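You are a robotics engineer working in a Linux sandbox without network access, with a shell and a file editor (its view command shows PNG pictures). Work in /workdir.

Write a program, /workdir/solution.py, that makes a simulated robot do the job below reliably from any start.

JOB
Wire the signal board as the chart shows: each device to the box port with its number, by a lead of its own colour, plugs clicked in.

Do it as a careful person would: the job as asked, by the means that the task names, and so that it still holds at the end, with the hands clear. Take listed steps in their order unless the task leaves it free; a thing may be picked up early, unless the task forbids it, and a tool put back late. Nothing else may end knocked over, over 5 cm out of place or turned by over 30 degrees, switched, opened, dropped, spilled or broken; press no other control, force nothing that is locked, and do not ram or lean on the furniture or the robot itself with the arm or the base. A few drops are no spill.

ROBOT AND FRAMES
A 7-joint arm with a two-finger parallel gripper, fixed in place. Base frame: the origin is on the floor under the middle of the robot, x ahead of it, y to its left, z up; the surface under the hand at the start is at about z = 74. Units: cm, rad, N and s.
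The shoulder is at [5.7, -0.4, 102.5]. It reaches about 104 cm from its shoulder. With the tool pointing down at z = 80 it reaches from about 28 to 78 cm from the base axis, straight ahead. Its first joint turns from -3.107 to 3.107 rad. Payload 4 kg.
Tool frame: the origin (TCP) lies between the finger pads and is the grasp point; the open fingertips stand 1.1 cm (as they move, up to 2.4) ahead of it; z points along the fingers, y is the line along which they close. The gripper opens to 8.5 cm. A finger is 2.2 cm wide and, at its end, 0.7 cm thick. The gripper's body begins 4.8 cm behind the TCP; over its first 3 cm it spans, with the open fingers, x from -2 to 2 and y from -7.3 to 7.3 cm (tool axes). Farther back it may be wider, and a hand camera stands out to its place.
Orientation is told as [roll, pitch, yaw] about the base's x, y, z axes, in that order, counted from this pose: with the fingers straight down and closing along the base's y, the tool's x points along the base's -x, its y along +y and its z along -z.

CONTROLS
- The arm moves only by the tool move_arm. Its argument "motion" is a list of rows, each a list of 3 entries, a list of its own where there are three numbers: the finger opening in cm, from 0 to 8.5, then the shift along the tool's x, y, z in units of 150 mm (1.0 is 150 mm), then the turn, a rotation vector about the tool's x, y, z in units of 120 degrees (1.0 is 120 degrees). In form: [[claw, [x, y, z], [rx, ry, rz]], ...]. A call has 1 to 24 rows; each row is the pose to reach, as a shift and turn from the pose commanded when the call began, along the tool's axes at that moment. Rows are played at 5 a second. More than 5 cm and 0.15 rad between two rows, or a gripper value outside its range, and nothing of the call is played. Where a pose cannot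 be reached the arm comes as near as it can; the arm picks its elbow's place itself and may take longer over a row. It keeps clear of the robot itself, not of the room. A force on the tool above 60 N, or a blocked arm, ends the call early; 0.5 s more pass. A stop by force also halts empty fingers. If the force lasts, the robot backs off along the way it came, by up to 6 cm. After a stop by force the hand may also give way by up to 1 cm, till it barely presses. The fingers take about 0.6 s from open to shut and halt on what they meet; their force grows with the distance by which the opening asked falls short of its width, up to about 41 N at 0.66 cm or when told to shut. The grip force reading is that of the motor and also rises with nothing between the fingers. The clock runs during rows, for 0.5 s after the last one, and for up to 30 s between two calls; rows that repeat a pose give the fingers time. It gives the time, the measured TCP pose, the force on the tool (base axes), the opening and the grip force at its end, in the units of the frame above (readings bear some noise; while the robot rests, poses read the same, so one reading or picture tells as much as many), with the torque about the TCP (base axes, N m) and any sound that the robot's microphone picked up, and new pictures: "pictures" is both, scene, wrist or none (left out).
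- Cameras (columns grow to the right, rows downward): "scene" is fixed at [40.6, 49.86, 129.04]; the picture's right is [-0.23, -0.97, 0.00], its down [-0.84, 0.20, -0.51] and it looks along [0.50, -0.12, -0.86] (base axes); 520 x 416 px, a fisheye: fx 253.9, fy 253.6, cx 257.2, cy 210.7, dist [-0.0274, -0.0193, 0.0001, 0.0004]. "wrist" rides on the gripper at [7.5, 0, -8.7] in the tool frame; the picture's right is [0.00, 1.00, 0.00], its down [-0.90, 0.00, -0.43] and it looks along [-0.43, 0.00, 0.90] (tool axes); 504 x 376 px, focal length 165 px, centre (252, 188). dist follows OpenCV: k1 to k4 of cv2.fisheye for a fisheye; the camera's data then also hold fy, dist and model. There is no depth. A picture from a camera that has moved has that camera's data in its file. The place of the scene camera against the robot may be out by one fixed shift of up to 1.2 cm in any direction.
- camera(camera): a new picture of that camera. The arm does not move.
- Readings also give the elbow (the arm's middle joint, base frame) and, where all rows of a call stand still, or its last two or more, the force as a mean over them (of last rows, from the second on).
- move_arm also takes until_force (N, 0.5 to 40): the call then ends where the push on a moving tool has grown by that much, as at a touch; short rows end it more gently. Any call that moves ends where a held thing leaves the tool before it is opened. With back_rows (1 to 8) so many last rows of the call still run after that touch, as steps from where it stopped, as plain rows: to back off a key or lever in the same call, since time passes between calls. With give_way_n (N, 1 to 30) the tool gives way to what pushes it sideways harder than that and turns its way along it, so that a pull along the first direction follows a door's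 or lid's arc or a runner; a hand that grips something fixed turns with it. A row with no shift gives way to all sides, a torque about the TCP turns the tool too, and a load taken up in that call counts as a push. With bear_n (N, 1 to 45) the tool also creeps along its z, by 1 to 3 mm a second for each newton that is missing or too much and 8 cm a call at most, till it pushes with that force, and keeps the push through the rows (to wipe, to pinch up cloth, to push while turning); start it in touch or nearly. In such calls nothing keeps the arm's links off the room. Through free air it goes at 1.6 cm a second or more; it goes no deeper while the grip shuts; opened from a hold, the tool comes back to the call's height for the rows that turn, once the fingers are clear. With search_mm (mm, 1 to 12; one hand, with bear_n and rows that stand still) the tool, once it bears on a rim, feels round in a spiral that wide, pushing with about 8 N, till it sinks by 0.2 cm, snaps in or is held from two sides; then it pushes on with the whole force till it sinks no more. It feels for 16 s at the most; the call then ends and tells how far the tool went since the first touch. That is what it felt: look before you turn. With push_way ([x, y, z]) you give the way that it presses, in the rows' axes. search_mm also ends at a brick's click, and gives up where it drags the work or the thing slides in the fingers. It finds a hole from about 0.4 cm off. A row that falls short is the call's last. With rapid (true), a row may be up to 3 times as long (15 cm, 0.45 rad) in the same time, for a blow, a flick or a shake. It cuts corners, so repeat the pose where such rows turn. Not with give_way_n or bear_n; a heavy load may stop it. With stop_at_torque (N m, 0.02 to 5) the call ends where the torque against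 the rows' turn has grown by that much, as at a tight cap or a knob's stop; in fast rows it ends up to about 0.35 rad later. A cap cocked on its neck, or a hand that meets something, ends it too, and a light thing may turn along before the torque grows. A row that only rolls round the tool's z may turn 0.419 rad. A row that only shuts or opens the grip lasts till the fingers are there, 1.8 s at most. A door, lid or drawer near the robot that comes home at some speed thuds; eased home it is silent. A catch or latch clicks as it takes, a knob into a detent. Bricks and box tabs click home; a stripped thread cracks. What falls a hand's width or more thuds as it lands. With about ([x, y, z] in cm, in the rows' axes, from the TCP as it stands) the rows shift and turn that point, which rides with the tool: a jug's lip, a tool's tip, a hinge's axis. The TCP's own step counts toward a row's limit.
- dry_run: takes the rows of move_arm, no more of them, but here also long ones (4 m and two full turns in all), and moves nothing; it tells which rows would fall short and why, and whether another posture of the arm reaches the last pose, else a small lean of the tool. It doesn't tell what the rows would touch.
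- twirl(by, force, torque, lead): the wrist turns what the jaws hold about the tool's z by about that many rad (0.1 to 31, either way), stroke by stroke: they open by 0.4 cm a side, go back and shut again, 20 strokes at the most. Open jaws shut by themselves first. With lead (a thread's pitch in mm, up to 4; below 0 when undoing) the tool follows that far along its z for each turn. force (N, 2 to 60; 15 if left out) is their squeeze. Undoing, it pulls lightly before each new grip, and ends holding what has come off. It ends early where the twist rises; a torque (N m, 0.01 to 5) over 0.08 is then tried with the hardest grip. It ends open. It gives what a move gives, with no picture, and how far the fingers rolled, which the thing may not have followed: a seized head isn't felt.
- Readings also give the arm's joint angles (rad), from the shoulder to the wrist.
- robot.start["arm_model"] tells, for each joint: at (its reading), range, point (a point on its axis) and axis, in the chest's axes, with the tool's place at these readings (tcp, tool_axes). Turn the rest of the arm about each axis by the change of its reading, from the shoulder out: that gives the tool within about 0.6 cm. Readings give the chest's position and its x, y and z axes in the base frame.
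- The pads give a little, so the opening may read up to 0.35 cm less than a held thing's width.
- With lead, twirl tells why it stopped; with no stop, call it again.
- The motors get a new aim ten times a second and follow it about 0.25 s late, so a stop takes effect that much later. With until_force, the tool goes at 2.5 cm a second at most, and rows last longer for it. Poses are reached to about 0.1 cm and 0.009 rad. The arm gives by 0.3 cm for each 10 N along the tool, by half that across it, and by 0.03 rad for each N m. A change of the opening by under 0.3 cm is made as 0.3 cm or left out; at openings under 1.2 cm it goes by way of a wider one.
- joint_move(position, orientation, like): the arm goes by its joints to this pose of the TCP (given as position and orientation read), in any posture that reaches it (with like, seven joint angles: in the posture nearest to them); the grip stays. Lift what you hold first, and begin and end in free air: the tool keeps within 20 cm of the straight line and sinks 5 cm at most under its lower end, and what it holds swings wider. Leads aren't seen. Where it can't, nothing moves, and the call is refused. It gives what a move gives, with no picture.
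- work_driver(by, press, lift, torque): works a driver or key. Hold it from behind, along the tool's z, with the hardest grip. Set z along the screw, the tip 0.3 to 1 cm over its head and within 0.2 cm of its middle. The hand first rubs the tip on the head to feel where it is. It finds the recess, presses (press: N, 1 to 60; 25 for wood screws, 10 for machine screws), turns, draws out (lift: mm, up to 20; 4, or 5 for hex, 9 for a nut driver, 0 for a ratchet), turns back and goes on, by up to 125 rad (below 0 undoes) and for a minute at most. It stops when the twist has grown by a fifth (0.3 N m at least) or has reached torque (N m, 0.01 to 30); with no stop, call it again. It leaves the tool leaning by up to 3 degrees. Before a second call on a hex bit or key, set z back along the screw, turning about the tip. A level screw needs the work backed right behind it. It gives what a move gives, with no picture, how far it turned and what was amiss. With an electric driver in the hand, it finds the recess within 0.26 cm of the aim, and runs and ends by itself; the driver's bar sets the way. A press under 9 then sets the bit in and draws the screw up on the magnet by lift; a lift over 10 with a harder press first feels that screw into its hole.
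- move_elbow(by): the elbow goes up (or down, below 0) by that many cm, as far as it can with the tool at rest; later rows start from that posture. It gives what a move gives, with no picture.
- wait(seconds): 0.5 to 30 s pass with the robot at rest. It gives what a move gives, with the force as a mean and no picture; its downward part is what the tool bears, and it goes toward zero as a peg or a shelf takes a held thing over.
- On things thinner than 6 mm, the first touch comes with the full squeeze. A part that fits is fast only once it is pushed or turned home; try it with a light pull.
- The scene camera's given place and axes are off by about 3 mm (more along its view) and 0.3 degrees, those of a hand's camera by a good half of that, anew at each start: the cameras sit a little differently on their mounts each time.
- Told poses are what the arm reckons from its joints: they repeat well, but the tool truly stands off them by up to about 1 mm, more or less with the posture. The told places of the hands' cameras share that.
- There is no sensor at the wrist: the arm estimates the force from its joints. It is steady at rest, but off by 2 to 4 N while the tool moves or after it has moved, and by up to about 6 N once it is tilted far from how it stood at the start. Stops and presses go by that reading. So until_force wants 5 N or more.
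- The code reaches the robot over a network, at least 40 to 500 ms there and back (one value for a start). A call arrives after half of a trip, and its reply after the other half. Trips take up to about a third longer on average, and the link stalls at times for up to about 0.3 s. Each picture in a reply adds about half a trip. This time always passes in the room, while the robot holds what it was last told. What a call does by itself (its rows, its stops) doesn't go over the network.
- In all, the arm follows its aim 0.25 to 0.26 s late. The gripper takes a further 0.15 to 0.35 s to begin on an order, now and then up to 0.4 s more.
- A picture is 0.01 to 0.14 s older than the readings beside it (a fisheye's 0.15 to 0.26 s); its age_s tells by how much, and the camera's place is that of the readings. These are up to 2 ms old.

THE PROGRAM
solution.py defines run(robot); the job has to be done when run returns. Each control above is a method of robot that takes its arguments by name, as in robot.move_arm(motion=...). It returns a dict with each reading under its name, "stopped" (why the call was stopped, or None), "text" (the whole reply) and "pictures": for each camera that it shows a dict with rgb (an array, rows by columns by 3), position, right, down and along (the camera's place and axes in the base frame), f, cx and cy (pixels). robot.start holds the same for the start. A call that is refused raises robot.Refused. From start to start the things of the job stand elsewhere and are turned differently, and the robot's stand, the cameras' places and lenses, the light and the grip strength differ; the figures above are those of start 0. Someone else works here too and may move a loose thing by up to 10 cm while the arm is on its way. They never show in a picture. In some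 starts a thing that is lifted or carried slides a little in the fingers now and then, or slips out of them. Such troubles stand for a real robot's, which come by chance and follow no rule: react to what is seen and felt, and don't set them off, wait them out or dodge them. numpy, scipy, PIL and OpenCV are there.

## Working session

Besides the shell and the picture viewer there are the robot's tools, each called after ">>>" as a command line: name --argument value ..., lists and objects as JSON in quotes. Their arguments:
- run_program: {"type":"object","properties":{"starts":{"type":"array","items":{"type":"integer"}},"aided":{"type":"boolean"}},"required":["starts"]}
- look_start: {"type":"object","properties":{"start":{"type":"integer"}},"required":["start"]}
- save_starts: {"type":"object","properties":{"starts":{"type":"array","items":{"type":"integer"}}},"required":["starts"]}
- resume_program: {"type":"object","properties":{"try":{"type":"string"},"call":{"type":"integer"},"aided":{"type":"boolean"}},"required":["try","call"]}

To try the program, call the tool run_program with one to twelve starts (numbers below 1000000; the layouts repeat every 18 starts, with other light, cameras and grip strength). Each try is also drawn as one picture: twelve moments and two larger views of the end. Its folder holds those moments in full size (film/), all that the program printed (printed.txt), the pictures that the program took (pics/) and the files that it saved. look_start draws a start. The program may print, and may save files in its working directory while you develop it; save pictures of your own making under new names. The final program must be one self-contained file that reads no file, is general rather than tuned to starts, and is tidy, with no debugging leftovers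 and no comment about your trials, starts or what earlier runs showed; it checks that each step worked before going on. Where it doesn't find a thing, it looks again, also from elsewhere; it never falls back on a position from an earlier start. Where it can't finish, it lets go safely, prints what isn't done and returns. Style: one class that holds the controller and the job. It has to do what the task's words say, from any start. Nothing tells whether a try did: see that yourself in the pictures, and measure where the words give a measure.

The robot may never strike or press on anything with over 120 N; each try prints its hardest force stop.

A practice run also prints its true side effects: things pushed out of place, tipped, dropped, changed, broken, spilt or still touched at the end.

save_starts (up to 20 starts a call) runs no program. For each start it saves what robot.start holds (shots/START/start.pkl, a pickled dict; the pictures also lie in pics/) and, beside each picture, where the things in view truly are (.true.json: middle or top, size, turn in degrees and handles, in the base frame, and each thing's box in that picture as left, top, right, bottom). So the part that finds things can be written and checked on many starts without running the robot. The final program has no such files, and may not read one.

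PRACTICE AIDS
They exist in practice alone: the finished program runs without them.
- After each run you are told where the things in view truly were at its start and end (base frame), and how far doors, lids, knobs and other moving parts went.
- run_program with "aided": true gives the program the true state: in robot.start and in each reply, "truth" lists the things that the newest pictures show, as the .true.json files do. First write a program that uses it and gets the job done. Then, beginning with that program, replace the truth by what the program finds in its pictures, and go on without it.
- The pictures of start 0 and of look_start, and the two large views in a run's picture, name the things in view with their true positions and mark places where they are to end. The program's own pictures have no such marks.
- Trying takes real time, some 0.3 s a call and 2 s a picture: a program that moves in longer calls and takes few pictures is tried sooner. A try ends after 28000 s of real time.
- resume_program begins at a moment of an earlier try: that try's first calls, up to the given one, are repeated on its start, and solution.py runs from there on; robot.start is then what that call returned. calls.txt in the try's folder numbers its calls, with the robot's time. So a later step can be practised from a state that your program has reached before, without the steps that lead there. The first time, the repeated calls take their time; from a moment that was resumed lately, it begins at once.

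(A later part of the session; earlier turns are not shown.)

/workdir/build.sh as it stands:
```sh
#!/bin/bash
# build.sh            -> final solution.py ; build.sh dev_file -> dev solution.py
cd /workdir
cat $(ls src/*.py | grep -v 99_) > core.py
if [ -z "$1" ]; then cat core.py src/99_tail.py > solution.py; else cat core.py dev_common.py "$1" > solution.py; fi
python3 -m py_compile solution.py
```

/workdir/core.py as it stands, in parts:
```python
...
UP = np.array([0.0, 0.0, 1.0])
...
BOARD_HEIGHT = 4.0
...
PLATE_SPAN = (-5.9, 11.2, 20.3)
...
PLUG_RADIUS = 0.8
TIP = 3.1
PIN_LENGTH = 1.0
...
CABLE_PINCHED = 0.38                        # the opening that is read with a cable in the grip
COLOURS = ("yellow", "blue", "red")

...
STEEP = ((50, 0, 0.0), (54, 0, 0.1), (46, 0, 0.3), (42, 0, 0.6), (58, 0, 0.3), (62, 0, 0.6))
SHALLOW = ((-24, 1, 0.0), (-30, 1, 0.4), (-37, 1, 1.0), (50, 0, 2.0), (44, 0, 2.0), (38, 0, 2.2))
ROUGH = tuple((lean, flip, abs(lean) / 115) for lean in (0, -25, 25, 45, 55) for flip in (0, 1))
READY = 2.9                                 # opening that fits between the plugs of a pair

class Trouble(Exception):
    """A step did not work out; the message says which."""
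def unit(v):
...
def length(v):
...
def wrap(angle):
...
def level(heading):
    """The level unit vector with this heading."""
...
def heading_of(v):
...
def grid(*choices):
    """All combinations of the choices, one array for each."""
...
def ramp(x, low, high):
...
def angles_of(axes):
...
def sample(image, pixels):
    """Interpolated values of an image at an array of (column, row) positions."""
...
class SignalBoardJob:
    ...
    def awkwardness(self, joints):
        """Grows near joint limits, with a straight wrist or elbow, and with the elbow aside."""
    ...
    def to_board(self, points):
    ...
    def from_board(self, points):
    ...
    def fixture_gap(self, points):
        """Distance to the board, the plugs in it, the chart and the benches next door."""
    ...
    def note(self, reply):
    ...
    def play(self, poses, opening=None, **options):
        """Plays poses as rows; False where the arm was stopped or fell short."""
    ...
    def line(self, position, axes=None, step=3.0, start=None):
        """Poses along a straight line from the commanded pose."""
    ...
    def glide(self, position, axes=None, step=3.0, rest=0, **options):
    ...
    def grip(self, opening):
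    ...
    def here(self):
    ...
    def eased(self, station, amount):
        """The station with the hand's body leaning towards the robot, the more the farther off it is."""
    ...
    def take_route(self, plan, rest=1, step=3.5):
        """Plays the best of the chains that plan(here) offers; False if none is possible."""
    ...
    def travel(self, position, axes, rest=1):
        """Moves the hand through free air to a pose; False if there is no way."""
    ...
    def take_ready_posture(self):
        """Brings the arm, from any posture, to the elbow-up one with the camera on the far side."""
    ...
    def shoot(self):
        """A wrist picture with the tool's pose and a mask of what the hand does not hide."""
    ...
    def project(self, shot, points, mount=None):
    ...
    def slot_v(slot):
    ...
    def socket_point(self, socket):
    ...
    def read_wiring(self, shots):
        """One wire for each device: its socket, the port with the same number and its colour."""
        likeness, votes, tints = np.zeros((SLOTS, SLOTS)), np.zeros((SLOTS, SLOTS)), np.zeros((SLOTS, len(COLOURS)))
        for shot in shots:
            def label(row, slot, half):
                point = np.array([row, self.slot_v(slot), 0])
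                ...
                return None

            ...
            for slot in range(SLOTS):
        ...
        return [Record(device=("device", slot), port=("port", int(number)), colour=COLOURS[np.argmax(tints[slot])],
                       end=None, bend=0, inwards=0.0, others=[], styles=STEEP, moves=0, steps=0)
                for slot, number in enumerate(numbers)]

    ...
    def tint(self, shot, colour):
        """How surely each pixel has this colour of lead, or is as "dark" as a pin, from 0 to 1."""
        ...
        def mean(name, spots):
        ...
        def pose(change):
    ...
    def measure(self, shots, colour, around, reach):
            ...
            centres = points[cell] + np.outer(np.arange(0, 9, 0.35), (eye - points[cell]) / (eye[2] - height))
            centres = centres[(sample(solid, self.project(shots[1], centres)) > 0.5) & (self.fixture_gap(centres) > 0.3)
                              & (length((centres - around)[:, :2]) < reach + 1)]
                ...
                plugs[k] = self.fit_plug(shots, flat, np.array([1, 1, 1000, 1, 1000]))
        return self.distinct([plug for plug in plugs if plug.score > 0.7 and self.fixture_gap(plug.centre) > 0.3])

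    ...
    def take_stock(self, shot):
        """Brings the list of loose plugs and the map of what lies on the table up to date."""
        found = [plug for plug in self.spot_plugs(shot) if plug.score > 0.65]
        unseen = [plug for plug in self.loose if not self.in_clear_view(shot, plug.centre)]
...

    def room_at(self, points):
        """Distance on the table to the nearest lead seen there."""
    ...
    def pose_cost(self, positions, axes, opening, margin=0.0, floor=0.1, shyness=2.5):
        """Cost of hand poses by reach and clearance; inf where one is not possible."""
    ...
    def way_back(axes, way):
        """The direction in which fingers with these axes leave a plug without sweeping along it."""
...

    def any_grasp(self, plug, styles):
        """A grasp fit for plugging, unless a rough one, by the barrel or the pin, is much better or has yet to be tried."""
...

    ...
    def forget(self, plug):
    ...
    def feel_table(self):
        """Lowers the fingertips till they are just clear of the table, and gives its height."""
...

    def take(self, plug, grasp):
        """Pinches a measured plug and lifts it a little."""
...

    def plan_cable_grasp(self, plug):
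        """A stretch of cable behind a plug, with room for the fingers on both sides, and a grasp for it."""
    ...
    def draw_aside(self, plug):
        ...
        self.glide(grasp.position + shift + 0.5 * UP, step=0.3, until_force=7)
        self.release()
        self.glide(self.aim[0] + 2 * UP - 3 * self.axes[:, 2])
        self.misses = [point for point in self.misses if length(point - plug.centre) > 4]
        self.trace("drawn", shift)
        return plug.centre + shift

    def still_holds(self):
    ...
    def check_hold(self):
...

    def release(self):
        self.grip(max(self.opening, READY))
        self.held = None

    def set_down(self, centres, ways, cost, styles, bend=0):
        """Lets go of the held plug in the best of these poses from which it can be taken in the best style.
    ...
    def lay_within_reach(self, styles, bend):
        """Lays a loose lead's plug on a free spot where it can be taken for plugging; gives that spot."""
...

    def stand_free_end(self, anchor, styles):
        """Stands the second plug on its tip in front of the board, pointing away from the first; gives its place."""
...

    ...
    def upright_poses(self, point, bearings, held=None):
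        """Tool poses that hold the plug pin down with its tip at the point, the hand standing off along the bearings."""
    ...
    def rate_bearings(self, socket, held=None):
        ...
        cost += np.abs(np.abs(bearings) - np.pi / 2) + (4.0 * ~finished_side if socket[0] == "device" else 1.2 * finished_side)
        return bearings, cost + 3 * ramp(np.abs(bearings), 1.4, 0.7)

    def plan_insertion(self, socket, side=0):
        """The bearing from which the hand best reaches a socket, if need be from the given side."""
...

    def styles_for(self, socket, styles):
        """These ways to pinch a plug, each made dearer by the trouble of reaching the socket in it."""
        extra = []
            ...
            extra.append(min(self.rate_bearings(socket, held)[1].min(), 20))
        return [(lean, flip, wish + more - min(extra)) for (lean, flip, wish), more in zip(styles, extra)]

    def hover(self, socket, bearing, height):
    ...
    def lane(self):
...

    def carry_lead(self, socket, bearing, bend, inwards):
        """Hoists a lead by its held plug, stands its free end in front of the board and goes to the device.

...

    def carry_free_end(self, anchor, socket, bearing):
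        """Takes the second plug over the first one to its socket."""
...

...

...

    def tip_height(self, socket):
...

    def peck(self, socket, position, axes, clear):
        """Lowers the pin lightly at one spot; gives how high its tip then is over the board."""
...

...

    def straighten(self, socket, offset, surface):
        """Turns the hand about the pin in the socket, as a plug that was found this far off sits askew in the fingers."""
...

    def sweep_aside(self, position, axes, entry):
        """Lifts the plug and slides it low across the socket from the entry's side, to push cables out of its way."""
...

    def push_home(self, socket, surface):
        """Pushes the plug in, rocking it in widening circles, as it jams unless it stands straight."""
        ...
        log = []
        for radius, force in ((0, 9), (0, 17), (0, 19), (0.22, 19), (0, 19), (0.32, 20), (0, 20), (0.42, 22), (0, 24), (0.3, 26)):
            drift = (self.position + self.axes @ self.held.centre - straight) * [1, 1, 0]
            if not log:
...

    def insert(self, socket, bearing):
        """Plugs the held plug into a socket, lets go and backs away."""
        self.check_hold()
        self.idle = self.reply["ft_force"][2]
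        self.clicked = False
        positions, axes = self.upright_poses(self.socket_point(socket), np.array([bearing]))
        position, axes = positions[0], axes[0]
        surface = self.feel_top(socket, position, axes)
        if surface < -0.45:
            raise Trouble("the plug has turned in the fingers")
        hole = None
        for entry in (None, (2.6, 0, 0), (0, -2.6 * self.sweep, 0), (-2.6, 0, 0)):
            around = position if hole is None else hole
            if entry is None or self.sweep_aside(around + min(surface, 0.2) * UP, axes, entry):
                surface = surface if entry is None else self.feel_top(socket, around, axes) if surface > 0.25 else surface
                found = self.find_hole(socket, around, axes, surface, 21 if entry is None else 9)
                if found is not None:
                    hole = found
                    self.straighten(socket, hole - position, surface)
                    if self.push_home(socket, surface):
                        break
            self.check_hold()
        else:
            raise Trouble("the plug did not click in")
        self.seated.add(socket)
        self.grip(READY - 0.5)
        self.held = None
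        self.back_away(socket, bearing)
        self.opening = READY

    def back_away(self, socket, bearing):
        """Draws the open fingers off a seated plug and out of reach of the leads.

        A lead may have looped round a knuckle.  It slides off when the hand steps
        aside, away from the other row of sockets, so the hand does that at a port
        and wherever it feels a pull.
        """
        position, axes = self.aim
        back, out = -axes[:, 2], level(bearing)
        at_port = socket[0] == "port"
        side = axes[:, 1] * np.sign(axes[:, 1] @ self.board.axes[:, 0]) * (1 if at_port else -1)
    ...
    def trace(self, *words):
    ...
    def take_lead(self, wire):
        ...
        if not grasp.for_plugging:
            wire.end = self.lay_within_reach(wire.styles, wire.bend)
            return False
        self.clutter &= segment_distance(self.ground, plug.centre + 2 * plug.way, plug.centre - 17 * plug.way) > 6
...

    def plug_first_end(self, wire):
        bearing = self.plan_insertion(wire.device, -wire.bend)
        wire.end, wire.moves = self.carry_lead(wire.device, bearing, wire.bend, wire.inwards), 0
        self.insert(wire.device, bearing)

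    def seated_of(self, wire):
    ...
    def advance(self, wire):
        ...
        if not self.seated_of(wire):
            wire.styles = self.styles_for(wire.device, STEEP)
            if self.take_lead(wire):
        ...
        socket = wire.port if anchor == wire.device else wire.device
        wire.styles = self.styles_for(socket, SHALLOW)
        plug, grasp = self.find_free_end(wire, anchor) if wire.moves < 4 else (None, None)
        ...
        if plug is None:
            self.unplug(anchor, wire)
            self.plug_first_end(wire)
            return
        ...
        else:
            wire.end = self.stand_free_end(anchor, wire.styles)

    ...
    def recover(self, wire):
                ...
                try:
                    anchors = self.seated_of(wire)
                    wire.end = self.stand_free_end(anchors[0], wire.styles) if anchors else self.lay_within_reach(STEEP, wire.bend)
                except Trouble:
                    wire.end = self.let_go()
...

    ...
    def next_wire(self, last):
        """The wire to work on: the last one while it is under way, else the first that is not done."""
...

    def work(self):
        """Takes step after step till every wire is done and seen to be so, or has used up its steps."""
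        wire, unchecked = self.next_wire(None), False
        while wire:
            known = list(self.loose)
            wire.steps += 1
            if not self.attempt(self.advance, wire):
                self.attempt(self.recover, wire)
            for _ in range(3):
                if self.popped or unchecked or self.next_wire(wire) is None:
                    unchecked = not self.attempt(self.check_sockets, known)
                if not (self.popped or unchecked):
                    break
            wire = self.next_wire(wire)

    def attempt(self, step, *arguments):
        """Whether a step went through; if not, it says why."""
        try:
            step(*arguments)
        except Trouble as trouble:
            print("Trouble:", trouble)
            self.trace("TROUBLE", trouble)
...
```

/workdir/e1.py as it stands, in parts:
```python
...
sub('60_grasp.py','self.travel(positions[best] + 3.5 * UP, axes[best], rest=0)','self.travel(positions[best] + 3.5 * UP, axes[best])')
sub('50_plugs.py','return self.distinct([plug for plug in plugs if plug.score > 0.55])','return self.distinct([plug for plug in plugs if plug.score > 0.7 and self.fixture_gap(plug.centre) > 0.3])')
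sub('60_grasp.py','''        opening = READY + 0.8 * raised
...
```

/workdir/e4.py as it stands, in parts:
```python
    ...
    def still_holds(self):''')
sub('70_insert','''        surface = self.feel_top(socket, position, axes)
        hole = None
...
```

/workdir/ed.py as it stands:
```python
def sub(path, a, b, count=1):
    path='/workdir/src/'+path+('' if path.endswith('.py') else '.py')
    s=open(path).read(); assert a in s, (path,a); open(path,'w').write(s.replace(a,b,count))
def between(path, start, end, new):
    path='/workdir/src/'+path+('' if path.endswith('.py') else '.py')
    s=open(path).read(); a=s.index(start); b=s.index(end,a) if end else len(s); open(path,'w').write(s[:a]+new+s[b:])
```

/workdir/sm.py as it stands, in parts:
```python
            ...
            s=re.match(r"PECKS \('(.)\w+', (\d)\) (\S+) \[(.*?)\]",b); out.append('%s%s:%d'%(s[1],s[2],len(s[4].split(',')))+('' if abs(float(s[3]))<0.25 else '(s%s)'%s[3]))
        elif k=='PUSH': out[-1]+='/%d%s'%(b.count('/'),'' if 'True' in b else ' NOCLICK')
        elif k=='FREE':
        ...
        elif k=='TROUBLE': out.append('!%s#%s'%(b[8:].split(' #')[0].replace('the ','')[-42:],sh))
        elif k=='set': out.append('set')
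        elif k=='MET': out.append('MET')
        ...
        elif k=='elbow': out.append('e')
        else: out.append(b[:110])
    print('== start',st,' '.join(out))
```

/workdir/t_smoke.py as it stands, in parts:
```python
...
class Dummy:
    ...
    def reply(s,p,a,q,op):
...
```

```bash
cd /workdir && python3 zs.py 044 | cut -c1-200; grep -H "SNAG" runs/04[34]_start*/log.txt | cut -c6-120; cat zs.py; cat off.py
```

```text
044_start18 
044_start19 
044_start20 p0 79.70(#-->#34 t348) p0 80.10(#47->#50 t555) d1 79.80(#49->#50 t555)
044_start21 
044_start22 d2 79.70(#212->#213 t2534) d2 79.80(#282->#283 t2917)
044_start23 
044_start24 
044_start25 p4 79.80(#-->#52 t840)
044_start26 
044_start27 
044_start28 d3 79.70(#23->#24 t432) p1 79.70(#23->#24 t432)
044_start33 d1 79.70(#60->#61 t888) d1 79.60(#75->#76 t1493)
044_start20/log.txt:[  333  307] SNAG 6.5 [-4.7 -2.5 -0.2] #33
044_start20/log.txt:[  529  479] SNAG 6.5 [-4.   3.1  0. ] #49
044_start20/log.txt:[  537  486] SNAG 11.0 [-8.9  0.2  0.9] #49
044_start25/log.txt:[  826  779] SNAG 6.5 [-3.6 -0.9 -3.8] #51
044_start28/log.txt:[  418  388] SNAG 6.5 [-5.7  4.2  0.1] #23
from off import *
# zs.py run: first time each seated plug is seen raised
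for d in sorted(glob.glob('runs/%s_start*'%sys.argv[1]),key=lambda d:int(d.split('start')[1])):
    j,shots,D=load(d[5:]); last={}; out=[]
    for k,s in enumerate(shots):
        for t in s.truth or []:
            if 'plug' not in t['name']: continue
            b=j.to_board(np.array(t['centre']))
            for row in('device','port'):
                for n in range(9):
                    if length((b-j.socket_local((row,n)))[:2])<0.4 and 1.3<b[2]<2.3:
                        z=t['centre'][2]; key=row[0]+str(n)
                        if key in last and abs(z-last[key][0])>0.06 or key not in last and z>79.68: out.append('%s %.2f(#%s->#%d t%d)'%(key,z,last.get(key,(0,'-'))[1],k,s.time))
                        last[key]=(z,k)
    print(d[5:],' '.join(out))
# offline helpers
import pickle,glob,sys,numpy as np,cv2,time
from core import *
np.set_printoptions(precision=2,suppress=True,linewidth=200)
class FakeRobot:
    class Refused(Exception): pass
def load(tag):
    d=sorted(glob.glob('runs/*'+tag))[-1]
    st=int(d.split('start')[-1])
    D=pickle.load(open(d+'/dump.pkl','rb'))
    r=FakeRobot(); r.start=pickle.load(open('shots/%d/start.pkl'%(st%18),'rb'))
    j=SignalBoardJob(r); j.mount=D['mount']; j.board=D['board']; j.chart=D['chart']
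    for k in ('table','white','edge'):
        if k in D: setattr(j,k,D[k])
    shots=[]
    for s in D['shots']:
        s.rgb=s.rgb.astype(np.float32); s.tints={}
        if not hasattr(s,'free'):
            rows,columns=np.indices(s.rgb.shape[:2])
            s.free=(rows<s.centre[1]+4.5+0.6*np.maximum(np.abs(columns-s.centre[0])-50,0)).astype(np.float32)
        shots.append(s)
    return j,shots,D
def save(name,ims,cols=1,scale=1):
    ims=[np.clip(i,0,255).astype(np.uint8) for i in ims]
    ims=[np.dstack([i]*3) if i.ndim==2 else i for i in ims]
    H=max(i.shape[0] for i in ims);W=max(i.shape[1] for i in ims)
    ims=[cv2.copyMakeBorder(i,0,H-i.shape[0]+2,0,W-i.shape[1]+2,cv2.BORDER_CONSTANT) for i in ims]
    while len(ims)%cols: ims.append(ims[0]*0)
    im=np.vstack([np.hstack(ims[i:i+cols]) for i in range(0,len(ims),cols)])
    if scale!=1: im=cv2.resize(im,None,fx=scale,fy=scale,interpolation=cv2.INTER_CUBIC if scale>1 else cv2.INTER_AREA)
    cv2.imwrite('v/'+name+'.png',im[...,::-1])
def draw_plug(j,s,im,p,col=(255,0,255),k=1):
    f=axes_from(p.way,np.cross(p.way,p.centre-j.eye(s)[0])); c=np.array([level(a) for a in np.arange(16)*np.pi/8])@f.T
    for part in (BARREL,PIN):
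        r=(j.project(s,np.concatenate([p.centre+a*p.way+b*c for a,b in part]))+.5)*k-.5
        cv2.polylines(im,[(cv2.convexHull(r.astype(np.float32))*16).astype(np.int32)],True,col,1,cv2.LINE_AA,4)
def bright(s): return np.clip(s.rgb*210/np.percentile(s.rgb,90),0,255).astype(np.uint8).copy()
def from_ck(tag,w):
    d=sorted(glob.glob('runs/*'+tag))[-1]
    j=SignalBoardJob.__new__(SignalBoardJob); j.__dict__.update(pickle.load(open(d+'/ck_w%d.pkl'%w,'rb'))); j.trace=lambda *a:print(*a); return j
def put(j,q):
    j.joints=np.array(q,float); t,a,_,_=j.forward(j.joints[None]); j.position,j.axes=t[0],a[0]; j.aim=(t[0],a[0])
def why(j,chain,count=28):
    st=j.spread(chain,count)[0]; ax=attitude(st[:,3:]); q=j.joints[None].copy(); out=[]
    for k in range(count):
        a,m=j.approach_joints(q,st[k:k+1,:3],ax[k:k+1],3)
        P,R=j.hand_at(st[k,:3],ax[k],READY); gap=(np.minimum(j.fixture_gap(P),P[:,2]-j.table-0.5)-R).min()
        print(k,st[k,:3],np.degrees(st[k,3:]),a[0],"miss %.3f jump %.2f gap %.1f arm %.1f"%(m[0],np.abs(a-q).max(),gap,j.arm_gap(a)[0])); q=a
```

```bash
cd /workdir && cp -r src src_044 && python3 - <<'EOF'
from ed import *
# landing
between('70_insert','    def carry_lead','    def carry_free_end','''    def spot_hanging_end(self, expected):
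        """Where the held lead's other plug hangs, at the height expected; None if it does not show."""
        shot = self.shoot()
        u, v = grid(np.arange(-9, 9.1, 0.25), np.arange(-4, 4.1, 0.25))
        centres = expected + np.column_stack([u, v, 0 * u]) @ self.board.axes.T
        circle = level(np.arange(12) * np.pi / 6)
        pixels = self.project(shot, centres[:, None, None] + np.array([0.45 * circle, 1.7 * circle]))
        inside, around = sample(self.tint(shot, self.held.colour) * shot.free, pixels).mean(-1).T
        score = inside - 1.5 * around - 0.025 * np.hypot(u, v)
        for plug in self.loose:
            score[length(pixels.mean((1, 2)) - self.project(shot, plug.centre)) < 7] -= 0.3
        self.trace("HANGS", score.max(), np.array([u[np.argmax(score)], v[np.argmax(score)]]), self.to_board(expected))
        return centres[np.argmax(score)] if score.max() > 0.45 else None

    def carry_lead(self, socket, bearing, bend, inwards):
        """Hoists a lead by its held plug, stands its free end in front of the board and goes to the device.

        The free end is stood this much nearer to the board than usual; gives that point.
        """
        goal = self.hover(socket, bearing, 2.0)
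        side = -np.sign(bearing)
        offsets = np.arange(-4.0, 14.0)
        u = self.lane() + 1.2 + inwards
        spots = np.column_stack([0 * offsets + u, self.slot_v(socket[1]) + side * offsets, 0 * offsets - BOARD_HEIGHT])
        spot = spots[np.argmin(np.abs(offsets - 8) + 20 * ramp(self.room_at(self.from_board(spots)), 5.0, 0.0)), :2]
        along = heading_of(-side * self.board.axes[:, 1])
        slant = goal[4] + np.radians(42)
        inner = PLATE_SPAN[0] - 3

        def over(u, v, height, heading, lean):
            """The station from which the free end hangs over this spot."""
            offset = 7.5 * level(heading) - 2.0 * bend * level(heading - np.pi / 2)
            return np.array([*(self.from_board([u, v, height]) + offset), heading, lean, 0.0])

        def hoist(here):
            chains, extra = [], []
            u0, v0, _ = self.to_board(here[:3] - 7.5 * level(here[3]))
            beside = u0 > inner and abs(v0) > PLATE_SPAN[2]
            start = np.array([max(u0, inner), np.sign(v0) * max(abs(v0), 30) if beside else v0])
            gate = np.array([inner, np.sign(v0) * 28]) if beside else spot
            for pull, swing, ease in zip(*grid([0.0, 0.3, 0.6, 1.0], [0.0, 0.5], [0.0, 0.35, 0.7])):
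                hoisted = over(*(start + pull * (gate - start)), 30, here[3] + swing * (along - here[3]), slant)
                chain = [(here + hoisted) / 2 + [0, 0, 2, 0, 0, 0], hoisted]
                if beside:
                    chain.append(over(*gate, 30, (hoisted[3] + along) / 2, slant))
                chain.append(over(*spot, 29, along, slant))
                chains.append([here] + [self.eased(station, ease) for station in chain]
                              + [self.eased(over(*spot, 26.5, along, slant - 0.28), ease / 2)])
                extra.append(20 * pull + 10 * swing + 15 * ease)
            return chains, np.array(extra)

        def land(here):
            touching = here - [0, 0, 4, 0, 0.05, 0]
            stood = [over(*spot, height, along, goal[4] * share) for height, share in ((11, 1.0), (13, 0.7), (15, 0.3))]
            return [[here, touching, low, goal + [0, 0, 2.5, 0, 0, 0], goal] for low in stood], np.array([0, 10, 20])

        if not self.take_route(hoist):
            raise Trouble("there is no way to the front of the board")
        self.note(self.robot.wait(seconds=3))
        expected = self.from_board([*spot, 26.5 - HANGING_LENGTH])
        seen = self.spot_hanging_end(expected)
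        error = 0 if seen is None else (seen - expected) @ self.board.axes[:, 0]
        if abs(error) > 0.8:
            self.glide(self.aim[0] - np.clip(error, -6, 6) * self.board.axes[:, 0], step=0.45, rest=4)
        self.trace("hanging")
        if not self.take_route(land, step=1.5):
            raise Trouble("there is no way to the device")
        return self.from_board([*spot, -BOARD_HEIGHT])

''')
sub('00_head','COLOURS = (','HANGING_LENGTH = 24.0                       # from the hand down to the other plug of a lifted lead\nCOLOURS = (')
# measuring close to the fittings; ghosts
sub('50_plugs',"(self.fixture_gap(centres) > 0.3)","(self.fixture_gap(centres) > -0.3)")
sub('50_plugs',"self.fixture_gap(plug.centre) > 0.3])","self.fixture_gap(plug.centre) > -0.3])")
sub('50_plugs',"if plug.score > 0.65]","if plug.score > 0.65 and self.fixture_gap(plug.centre) > 0.5]")
EOF
grep -n "fittings" src/*.py; grep -n "misses" src/*.py
```

```text
src/10_kin.py:134:        fittings = (DEVICE_SPAN[0] - 1.4, DEVICE_SPAN[0], row[2])
src/10_kin.py:135:        for (near, far, half), top in ((row, 0), (BOX_SPAN, 0), (fittings, -0.7), (PLATE_SPAN, -3.4)):
src/00_head.py:179:        self.misses = []
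src/10_kin.py:31:        """Least-motion steps towards the poses, as the arm makes them; gives joints and misses."""
src/60_grasp.py:77:        return sum(length(plug.centre - point) < 2.2 for point in self.misses)
src/60_grasp.py:151:        self.misses.append(plug.centre.copy())
src/60_grasp.py:171:        self.misses.pop()
src/60_grasp.py:227:        self.misses = [point for point in self.misses if length(point - plug.centre) > 4]
src/60_grasp.py:247:        cost = cost + sum(3 * (length(centres - point) < 4) for point in self.misses)
src/80_job.py:120:                    self.misses.append(rough.centre)
```

```bash
cd /workdir && python3 - <<'EOF'
from ed import *
# pinch / take
between('60_grasp','    def take(self','    def plan_cable_grasp','''    def pinch(self, plug, grasp, tolerance):
        """Closes the fingers on a measured plug, if they get this near to the planned pose."""
        if self.popped:
            raise Trouble("a plug was heard to come out")
        self.opening = grasp.opening
        back = self.way_back(grasp.axes, plug.way)
        if not self.travel(grasp.position + 5 * back, grasp.axes):
            raise Trouble("the plug is out of reach")
        self.glide(grasp.position + 1.2 * back, step=1.2)
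        self.glide(grasp.position, step=0.3, rest=1, until_force=9)
        if length(self.position - grasp.position) > tolerance:
            self.trace("MET", self.position - grasp.position, back, np.array(self.reply["ft_force"]), self.reply["stopped"], grasp.info, "call", self.robot.n)
            raise Trouble("the fingers met something beside the plug")
        if grasp.flat and grasp.for_plugging:
            plug.centre[2] += self.feel_table() - self.table
        self.trace("closing")
        width = self.grip(0.0)
        way = self.axes.T @ plug.way
        centre = self.axes.T @ (plug.centre - self.position)
        self.trace("grip", width, self.reply["grip_force"], centre, way, grasp.info, np.degrees(angles_of(self.axes)))
        if abs(width - grasp.width) > (0.16 if grasp.for_plugging else 0.12 + 0.22 * grasp.width):
            raise Trouble("the fingers did not close on the plug alone")
        self.held = Record(colour=plug.colour, centre=centre * [1, 0, 1], way=unit(way * [1, 0, 1]), width=grasp.width)

    def take(self, plug, grasp):
        """Pinches a loose plug and lifts it a little."""
        self.misses.append(plug.centre.copy())
        self.pinch(plug, grasp, 0.3 if grasp.flat else 0.42)
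        self.forgive(plug.centre)
        self.forget(plug)
        self.glide(grasp.position + 3 * UP, step=1.0)
        self.check_hold()

''')
sub('60_grasp','''        self.misses = [point for point in self.misses if length(point - plug.centre) > 4]
''','''        self.forgive(plug.centre)
''')
sub('60_grasp','''    def any_grasp(self''','''    def forgive(self, place):
        """Drops the misses at a place whose plug has been moved."""
        self.misses = [point for point in self.misses if length(point - place) > 3]

    def any_grasp(self''')
between('60_grasp','    def stand_free_end',None,'''    def stand_free_end(self, wire):
        """Stands a lead's second plug on its tip, along the board's front and at a new place; gives that place.

        It keeps its angle to the line from the first plug, so that it does not spring back.
        """
        anchor, = self.seated_of(wire)
        base, start = self.socket_point(anchor), self.position + self.axes @ self.held.centre
        twist = np.clip(wrap(heading_of(self.axes @ self.held.way) - heading_of(start - base)), -0.8, 0.8)
        u, aside, skew = grid(self.lane() + np.array([1.5, 0, -1.5]), np.arange(-12, 13, 2.0), [-0.25, 0, 0.25])
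        tips = self.from_board(np.column_stack([u, self.slot_v(anchor[1]) + aside, 0 * u + 0.4 - BOARD_HEIGHT]))
        ways = unit(level(heading_of(tips - base) + twist + skew) - 0.37 * UP)
        cost = (np.abs(length(tips - base) - 14) / 3 + length(tips - start) / 15 + 2 * np.abs(skew)
                + 3 * ramp(np.abs(ways @ self.board.axes[:, 0]), 0.5, 0.95)
                + 6 * ramp(self.room_at(tips - 1.5 * ways), 4.0, 1.0)
                + sum(3 * ramp(length(tips - TIP * ways - place), 6, 2) for place in wire.places))
        wire.places.append(self.set_down(tips - TIP * ways, ways, cost, wire.styles))
        return wire.places[-1]

''')
sub('40_board',"others=[], styles","others=[], places=[], styles")
sub('80_job',"wire.end = self.stand_free_end(anchor, wire.styles)","wire.end = self.stand_free_end(wire)")
sub('80_job','''                    anchors = self.seated_of(wire)
                    wire.end = self.stand_free_end(anchors[0], wire.styles) if anchors else self.lay_within_reach(STEEP, wire.bend)
''','''                    wire.end = self.stand_free_end(wire) if self.seated_of(wire) else self.lay_within_reach(STEEP, wire.bend)
''')
sub('70_insert','''    def styles_for(self, socket, styles):
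        """These ways to pinch a plug, each made dearer by the trouble of reaching the socket in it."""''','''    def styles_for(self, socket, styles, discount):
        """These ways to pinch a plug, each made dearer by the trouble of reaching the socket in it."""''')
sub('70_insert',"wish + more - min(extra))","wish + more - min(extra) - discount)")
sub('80_job',"self.styles_for(wire.device, STEEP)","self.styles_for(wire.device, STEEP, wire.moves)")
sub('80_job',"self.styles_for(socket, SHALLOW)","self.styles_for(socket, SHALLOW, 2 * wire.moves)")
sub('80_job','''            wire.end = self.lay_within_reach(wire.styles, wire.bend)
            return False''','''            wire.end, wire.moves = self.lay_within_reach(wire.styles, wire.bend), wire.moves + 1
            return False''')
sub('80_job',"        wire.end, wire.moves = self.carry_lead(wire.device, bearing, wire.bend, wire.inwards), 0\n","        wire.end = self.carry_lead(wire.device, bearing, wire.bend, wire.inwards)\n        wire.moves, wire.places = 0, []\n")
sub('80_job',"            self.unplug(anchor, wire)\n","            self.forgive(wire.end)\n            self.unplug(anchor, wire)\n")
# bearings that did not work
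sub('00_head',"        self.misses = []\n","        self.misses = []\n        self.bad_bearings = []\n        self.strained = {}\n")
sub('70_insert','''        return bearings, cost + 3''','''        cost += sum(3 * ramp(np.abs(wrap(bearings - bearing)), 0.6, 0.2) for at, bearing in self.bad_bearings if at == socket)
        return bearings, cost + 3''')
between('70_insert','    def peck(self','    def straighten','''    def peck(self, socket, position, axes, clear, force):
        """Lowers the pin at one spot till it bears with this force; gives how high its tip then is over the board."""
        over = position + clear * UP
        lifted = np.append(self.aim[0][:2], over[2])
        self.play(self.line(lifted, axes, 1.0) + self.line(over, axes, 1.0, (lifted, axes)))
        self.glide(position + (clear - 0.7 - 0.1 * force) * UP, step=0.12, until_force=force)
        return self.tip_height(socket)

    def feel_top(self, socket, position, axes, force):
        """The height at which the pin's tip meets the top beside the socket, where no cable lies."""
        surface = self.peck(socket, position - 1.4 * self.board.axes[:, 0], axes, 0.7, force)
        if surface > 0.25:
            surface = min(surface, self.peck(socket, position + 1.15 * self.board.axes[:, 0], axes, surface + 0.4, force))
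        return surface

    def find_hole(self, socket, position, axes, surface, count, force):
        """Feels for the socket with the pin at so many spots round a pose; gives the pose that fits, or None."""
        across = axes[:, 1]
        out = np.cross(across, UP)
        spots = np.column_stack(grid(np.arange(-4, 5), np.arange(-2, 3))).astype(float)
        spots[:, 0] += spots[:, 1] % 2 / 2
        spots *= [0.25, 0.21]
        tried = []
        for a, b in spots[np.argsort(np.hypot(spots[:, 0], 1.7 * spots[:, 1]), kind="stable")][:count]:
            shift = a * out + b * across
            height = self.peck(socket, position + shift, axes, surface + 0.05 * force, force)
            tried.append(float(round(height - surface, 2)))
            if height < surface - 0.12 - 0.01 * force:
                self.trace("PECKS", socket, round(surface, 2), tried, np.array([a, b]), force)
                return position + shift
        self.trace("pecks", surface, tried, force)
        return None

''')
sub('70_insert','''    def push_home(self, socket, surface):''','''    def push_home(self, socket, surface, pushes):''')
sub('70_insert','''        for radius, force in ((0, 9), (0, 17), (0, 19), (0.22, 19), (0, 19), (0.32, 20), (0, 20), (0.42, 22), (0, 24), (0.3, 26)):
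''','''        for radius, force in pushes:
''')
sub('00_head','READY = 2.9','''# Pushes on a plug: the radius of the circle that rocks it, and the force.
PUSHES = ((0, 9), (0, 17), (0, 19), (0.22, 19), (0, 19), (0.32, 20), (0, 20), (0.42, 22), (0, 24), (0.3, 26))
# Rounds of feeling for a socket: from where cables are first swept aside, the number of spots, and the force.
PROBES = ((None, 11, 6), (None, 21, 11), ((2.6, 0, 0), 9, 6), ((0, -2.6, 0), 9, 11), ((-2.6, 0, 0), 21, 6))
READY = 2.9''')
between('70_insert','    def insert(self',None,'''    def insert(self, socket, bearing):
        """Plugs the held plug into a socket, lets go and backs away."""
        self.check_hold()
        self.idle = self.reply["ft_force"][2]
        self.clicked = False
        positions, axes = self.upright_poses(self.socket_point(socket), np.array([bearing]))
        position, axes = positions[0], axes[0]
        hole, surface = position, 0.0
        for entry, count, force in PROBES:
            if entry and not self.sweep_aside(hole + min(surface, 0.2) * UP, axes, np.multiply(entry, [1, self.sweep, 1])):
                continue
            surface = self.feel_top(socket, hole, axes, force)
            if surface < -0.3 - 0.025 * force:
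                raise Trouble("the plug has turned in the fingers")
            found = self.find_hole(socket, hole, axes, surface, count, force)
            if found is not None:
                hole = found
                self.straighten(socket, hole - position, surface)
                if self.push_home(socket, surface, PUSHES):
                    break
            self.check_hold()
        else:
            self.bad_bearings.append((socket, bearing))
            raise Trouble("the plug did not click in")
        self.seated.add(socket)
        self.leave(socket, bearing)

    def leave(self, socket, bearing):
        """Lets go of a seated plug; where its lead catches on the hand, notes both of its plugs as strained."""
        self.grip(READY - 0.5)
        self.held = None
        if not self.back_away(socket, bearing):
            wire, = (wire for wire in self.wires if socket in (wire.device, wire.port))
            self.strained.update({end: wire for end in self.seated_of(wire)})
        self.opening = READY

    def back_away(self, socket, bearing):
        """Draws the open fingers off a seated plug and out of reach of the leads; False if one pulled at the hand.

        A lead may have looped round a knuckle.  It slides off when the hand steps
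        aside, mostly away from the other row of sockets, so the hand does that at
        a port, and tries other steps wherever it feels a pull.
        """
        position, axes = self.aim
        back, out = -axes[:, 2], level(bearing)
        at_port = socket[0] == "port"
        side = axes[:, 1] * np.sign(axes[:, 1] @ self.board.axes[:, 0]) * (1 if at_port else -1)
        clear = position + 3.5 * back + 0.4 * out
        legs = np.array([7 * back + 3 * out + 3 * UP, 8 * back + 2 * UP, 3 * back + 7 * UP, 5 * back])
        free = True
        for aside in (6.5, 11.0, -5.0, 0.0) if at_port else (0.0, 6.5, -5.0):
            start = clear + aside * side
            possible = np.isfinite(self.pose_cost(start + np.vstack([np.zeros(3), legs]), np.array([axes] * 5), READY, margin=0.3))
            if possible[0] and possible[1:].any():
                self.glide(clear, axes, step=1.5)
                for goal in (start, start + legs[np.argmax(possible[1:])]):
                    if not self.glide(goal, axes, step=0.5, until_force=7.5) and self.reply["stopped"]:
                        self.trace("SNAG", aside, goal is start, np.array(self.reply["ft_force"]))
                        free = False
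                        self.glide(start if goal is not start else clear, axes, step=1.5)
                        break
                else:
                    return free
        self.glide(clear, axes, step=1.5)
        self.glide(clear + 4 * back, step=1.0)
        return free

    def pinch_seated(self, socket, wire, side):
        """Pinches a plug in its socket, in a grasp fit for plugging; gives the bearing of the hand."""
        self.seated.remove(socket)
        try:
            bearing, tip = self.plan_insertion(socket, side), self.socket_point(socket) - PIN_LENGTH * UP
            positions, axes = self.upright_poses(tip, np.array([bearing]))
            self.bad_bearings.append((socket, bearing))
            self.pinch(Record(colour=wire.colour, centre=tip + TIP * UP, way=-UP),
                       Record(position=positions[0], axes=axes[0], opening=READY, flat=False, for_plugging=True,
                              width=2 * PLUG_RADIUS, info=0), 0.55)
            self.bad_bearings.pop()
        finally:
            self.seated.add(socket)
        return bearing

    def unplug(self, socket, wire):
        """Takes a plug out of its socket again."""
        self.pinch_seated(socket, wire, -wire.bend)
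        self.seated.remove(socket)
        self.glide(self.aim[0] + 3 * UP, step=1.0)
        self.popped = False
        self.check_hold()

    def press_again(self, socket, wire):
        """Pushes home a plug that may have been drawn part of the way out."""
        bearing = self.pinch_seated(socket, wire, 0)
        self.idle, self.clicked = self.reply["ft_force"][2], False
        self.push_home(socket, 0.0, PUSHES[:5])
        self.leave(socket, bearing)

''')
between('80_job','    def work(self','    def attempt','''    def work(self):
        """Takes step after step till every wire is done and seen to be so, or has used up its steps."""
        wire, unchecked = self.next_wire(None), False
        while wire:
            known = list(self.loose)
            wire.steps += 1
            if not self.attempt(self.advance, wire):
                self.attempt(self.recover, wire)
            for _ in range(4):
                if self.strained and not self.popped:
                    socket, its_wire = self.strained.popitem()
                    if socket in self.seated and not self.attempt(self.press_again, socket, its_wire):
                        self.attempt(self.withdraw)
            for _ in range(3):
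                if self.popped or unchecked or self.next_wire(wire) is None:
                    unchecked = not self.attempt(self.check_sockets, known)
                if not (self.popped or unchecked):
                    break
            wire = self.next_wire(wire)

''')
sub('80_job','''        self.release()
        self.glide(self.aim[0] + 2 * UP - 3 * self.axes[:, 2], step=1.0)
        if self.awkwardness(self.joints) > 2.5:
            self.take_ready_posture()
''','''        self.withdraw()
        if self.awkwardness(self.joints) > 2.5:
            self.take_ready_posture()
''')
sub('80_job','''        self.release()
        self.glide(self.aim[0] + 2 * UP - 3 * self.axes[:, 2], step=1.0)
        return place
''','''        self.withdraw()
        return place
''')
sub('60_grasp','''    def release(self):
        self.grip(max(self.opening, READY))
        self.held = None
''','''    def withdraw(self):
        """Opens the fingers and draws them back a little."""
        self.grip(max(self.opening, READY))
        self.held = None
        self.glide(self.aim[0] + 2 * UP - 3 * self.axes[:, 2], step=1.5)
''')
sub('60_grasp','''        self.release()
        self.glide(self.aim[0] + 2 * UP - 3 * self.axes[:, 2])
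''','''        self.withdraw()
''')
sub('60_grasp','''                self.release()
                self.glide(positions[best] + 2 * UP - 3 * axes[best][:, 2])
''','''                self.withdraw()
''')
EOF
grep -n "release\b\|release(" src/*.py; cat t_smoke.py | head -30
```

```text
# runs rare paths against a robot that only follows its rows
from off import *
class Dummy:
    class Refused(Exception): pass
    def __init__(s,j,shot): s.j=j; s.shot=shot; s.t=0; s.width=1.55; s.snap=False
    def reply(s,p,a,q,op):
        s.t+=1
        return dict(position=p,orientation=Rotation.from_matrix(a@TOLD_AXES).as_euler('xyz'),stopped=None,text='',time=s.t,ft_force=[0,0,0],grip_width=op if op>1 else s.width,grip_force=40,heard='snap' if s.snap else None,**{'joint angles':q})
    def move_arm(s,motion,**o):
        j=s.j; p0,a0=j.aim; q=j.joints[None]; last=(np.zeros(3),np.zeros(3))
        assert len(motion)<=24
        for op,d,r in motion:
            d=np.array(d)*15; r=np.array(r)*np.radians(120)
            assert length(d-last[0])<=5.001 and length(turn_between(turn(last[1]),turn(r)))<=0.1501,(d,r,last); last=(d,r)
            p,a=p0+a0@d,a0@turn(r); q=j.approach_joints(q,p[None],a[None],4)[0]
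        return s.reply(p,a,q[0],op)
    def same(s,**k): return s.reply(s.j.position,s.j.axes,s.j.joints,s.j.opening)
    wait=move_elbow=same
    def joint_move(s,position,orientation,like): return s.reply(np.array(position),Rotation.from_euler('xyz',orientation).as_matrix()@TOLD_AXES,like,s.j.opening)
    def camera(s,camera): return dict(s.same(),pictures=dict(wrist=dict(rgb=s.shot.rgb,f=s.shot.f,cx=252,cy=188)))
_,shots,D=load('036_start2')
j=from_ck('036_start2',3); j.thicket=Record(sockets=set(),depth=None); j.robot=Dummy(j,shots[30])
for w in j.wires: w.inwards=0.0; w.steps=0
j.trace=lambda *a: print('   ',*[str(x)[:50] for x in a])
w=j.wires[3]
def T(name,f):
    t=time.time()
    try: r=f()
    except Trouble as e: r='Trouble %s'%e
    print(name,str(r)[:100],'%.1fs'%(time.time()-t))
```

```bash
cd /workdir && python3 - <<'EOF'
from ed import *
sub('70_insert','''        self.seated.remove(socket)
        self.glide(self.aim[0] + 3 * UP, step=1.0)
        self.popped = False
''','''        self.glide(self.aim[0] + 3 * UP, step=1.0)
        if self.popped or self.still_holds():
            self.seated.remove(socket)
        self.popped = False
''')
between('80_job','            for _ in range(4):\n                if self.strained','            wire = self.next_wire(wire)','''            unchecked |= self.next_wire(wire) is None
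            for _ in range(8):
                if self.strained and not self.popped:
                    socket, its_wire = self.strained.popitem()
                    if socket in self.seated and not self.attempt(self.press_again, socket, its_wire):
                        self.attempt(self.withdraw)
                elif self.popped or unchecked:
                    unchecked = not self.attempt(self.check_sockets, known)
''')
sub('70_insert','''        bearing = self.pinch_seated(socket, wire, 0)
''','''        self.trace("PRESS", socket)
        bearing = self.pinch_seated(socket, wire, 0)
''')
s=open('sm.py').read()
s=s.replace("        elif k=='set':","        elif k=='HANGS':\n            n=[float(x) for x in re.findall(r'-?\\d+\\.?\\d*',b)]; out.append('h?#%s'%sh if n[0]<0.45 else 'h%+.0f'%n[1])\n        elif k=='pecks': out.append('x')\n        elif k=='set':")
s=s.replace("elif k=='PUSH': out[-1]+='/%d%s'%(b.count('/'),'' if 'True' in b else ' NOCLICK')","elif k=='PUSH': out[-1]+='/%d%s'%(b.count('/'),'' if 'True' in b else ' NOCLICK')")
s=s.replace("        else: out.append(b[:110])","        elif 'held t' in b: out.append('SLIP')\n        else: out.append(b[:110])")
open('sm.py','w').write(s)
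EOF
sed -n 30,70p t_smoke.py
```

```text
    print(name,str(r)[:100],'%.1fs'%(time.time()-t))
p=[p for p in j.loose if p.colour==w.colour][0]
T('grasp',lambda:j.any_grasp(p,STEEP).info)
T('pin',lambda:j.plan_grasp(p,ROUGH,True).info)
j.feel_table=lambda:j.table; j.feel_top=lambda *a:0.0
T('take',lambda:j.take(p,j.any_grasp(p,STEEP)))
j.robot.snap=True
T('first',lambda:j.plug_first_end(w)); print(j.seated)
j.robot.snap=False
T('free',lambda:j.find_free_end(w,w.device))
T('unplug',lambda:j.unplug(w.device,w))
T('first',lambda:j.plug_first_end(w))
T('recover',lambda:j.recover(w)); print(j.held)
T('take',lambda:j.take(p,j.any_grasp(p,STEEP)))
T('letgo',lambda:j.let_go())
T('check',lambda:j.check_sockets([]))
j.loose=[]; w.end=None
T('find',lambda:j.find_lead(w,1))
T('ready',lambda:j.take_ready_posture())
T('aside',lambda:j.draw_aside(p))
```

```bash
cd /workdir && sed -i 's/for w in j.wires: w.inwards=0.0; w.steps=0/j.misses=[]; j.bad_bearings=[]; j.strained={}; j.popped=False\nfor w in j.wires: w.inwards=0.0; w.steps=0; w.places=[]/' t_smoke.py && sed -i "s/^T('unplug'/T('press',lambda:j.press_again(w.device,w))\nT('take',lambda:j.take(p,j.any_grasp(p,ROUGH))); T('stand',lambda:j.stand_free_end(w))\nT('unplug'/" t_smoke.py && ./build.sh d_a.py && python3 t_smoke.py 2>&1 | grep -v "^    " | cut -c1-160
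```

```text
grasp [46.    0.    0.    0.62 -0.1   2.9   0.53] 0.2s
pin [0.   0.   0.   0.62 3.35 1.3  3.22] 0.0s
take None 0.3s
first None 0.4s
{('device', 2), ('port', 1), ('device', 1), ('port', 0), ('device', 0), ('device', 3), ('port', 2)}
free (None, None) 10.6s
press None 0.4s
take None 0.6s
stand [40.56  1.27 75.5 ] 0.4s
unplug None 0.3s
first Trouble the plug did not click in 0.5s
recover None 0.7s
None
take None 0.3s
letgo [ 53.44 -23.71  74.82] 0.0s
check None 0.6s
find Trouble no yellow lead could be found 21.0s
ready None 0.0s
aside None 0.8s
```

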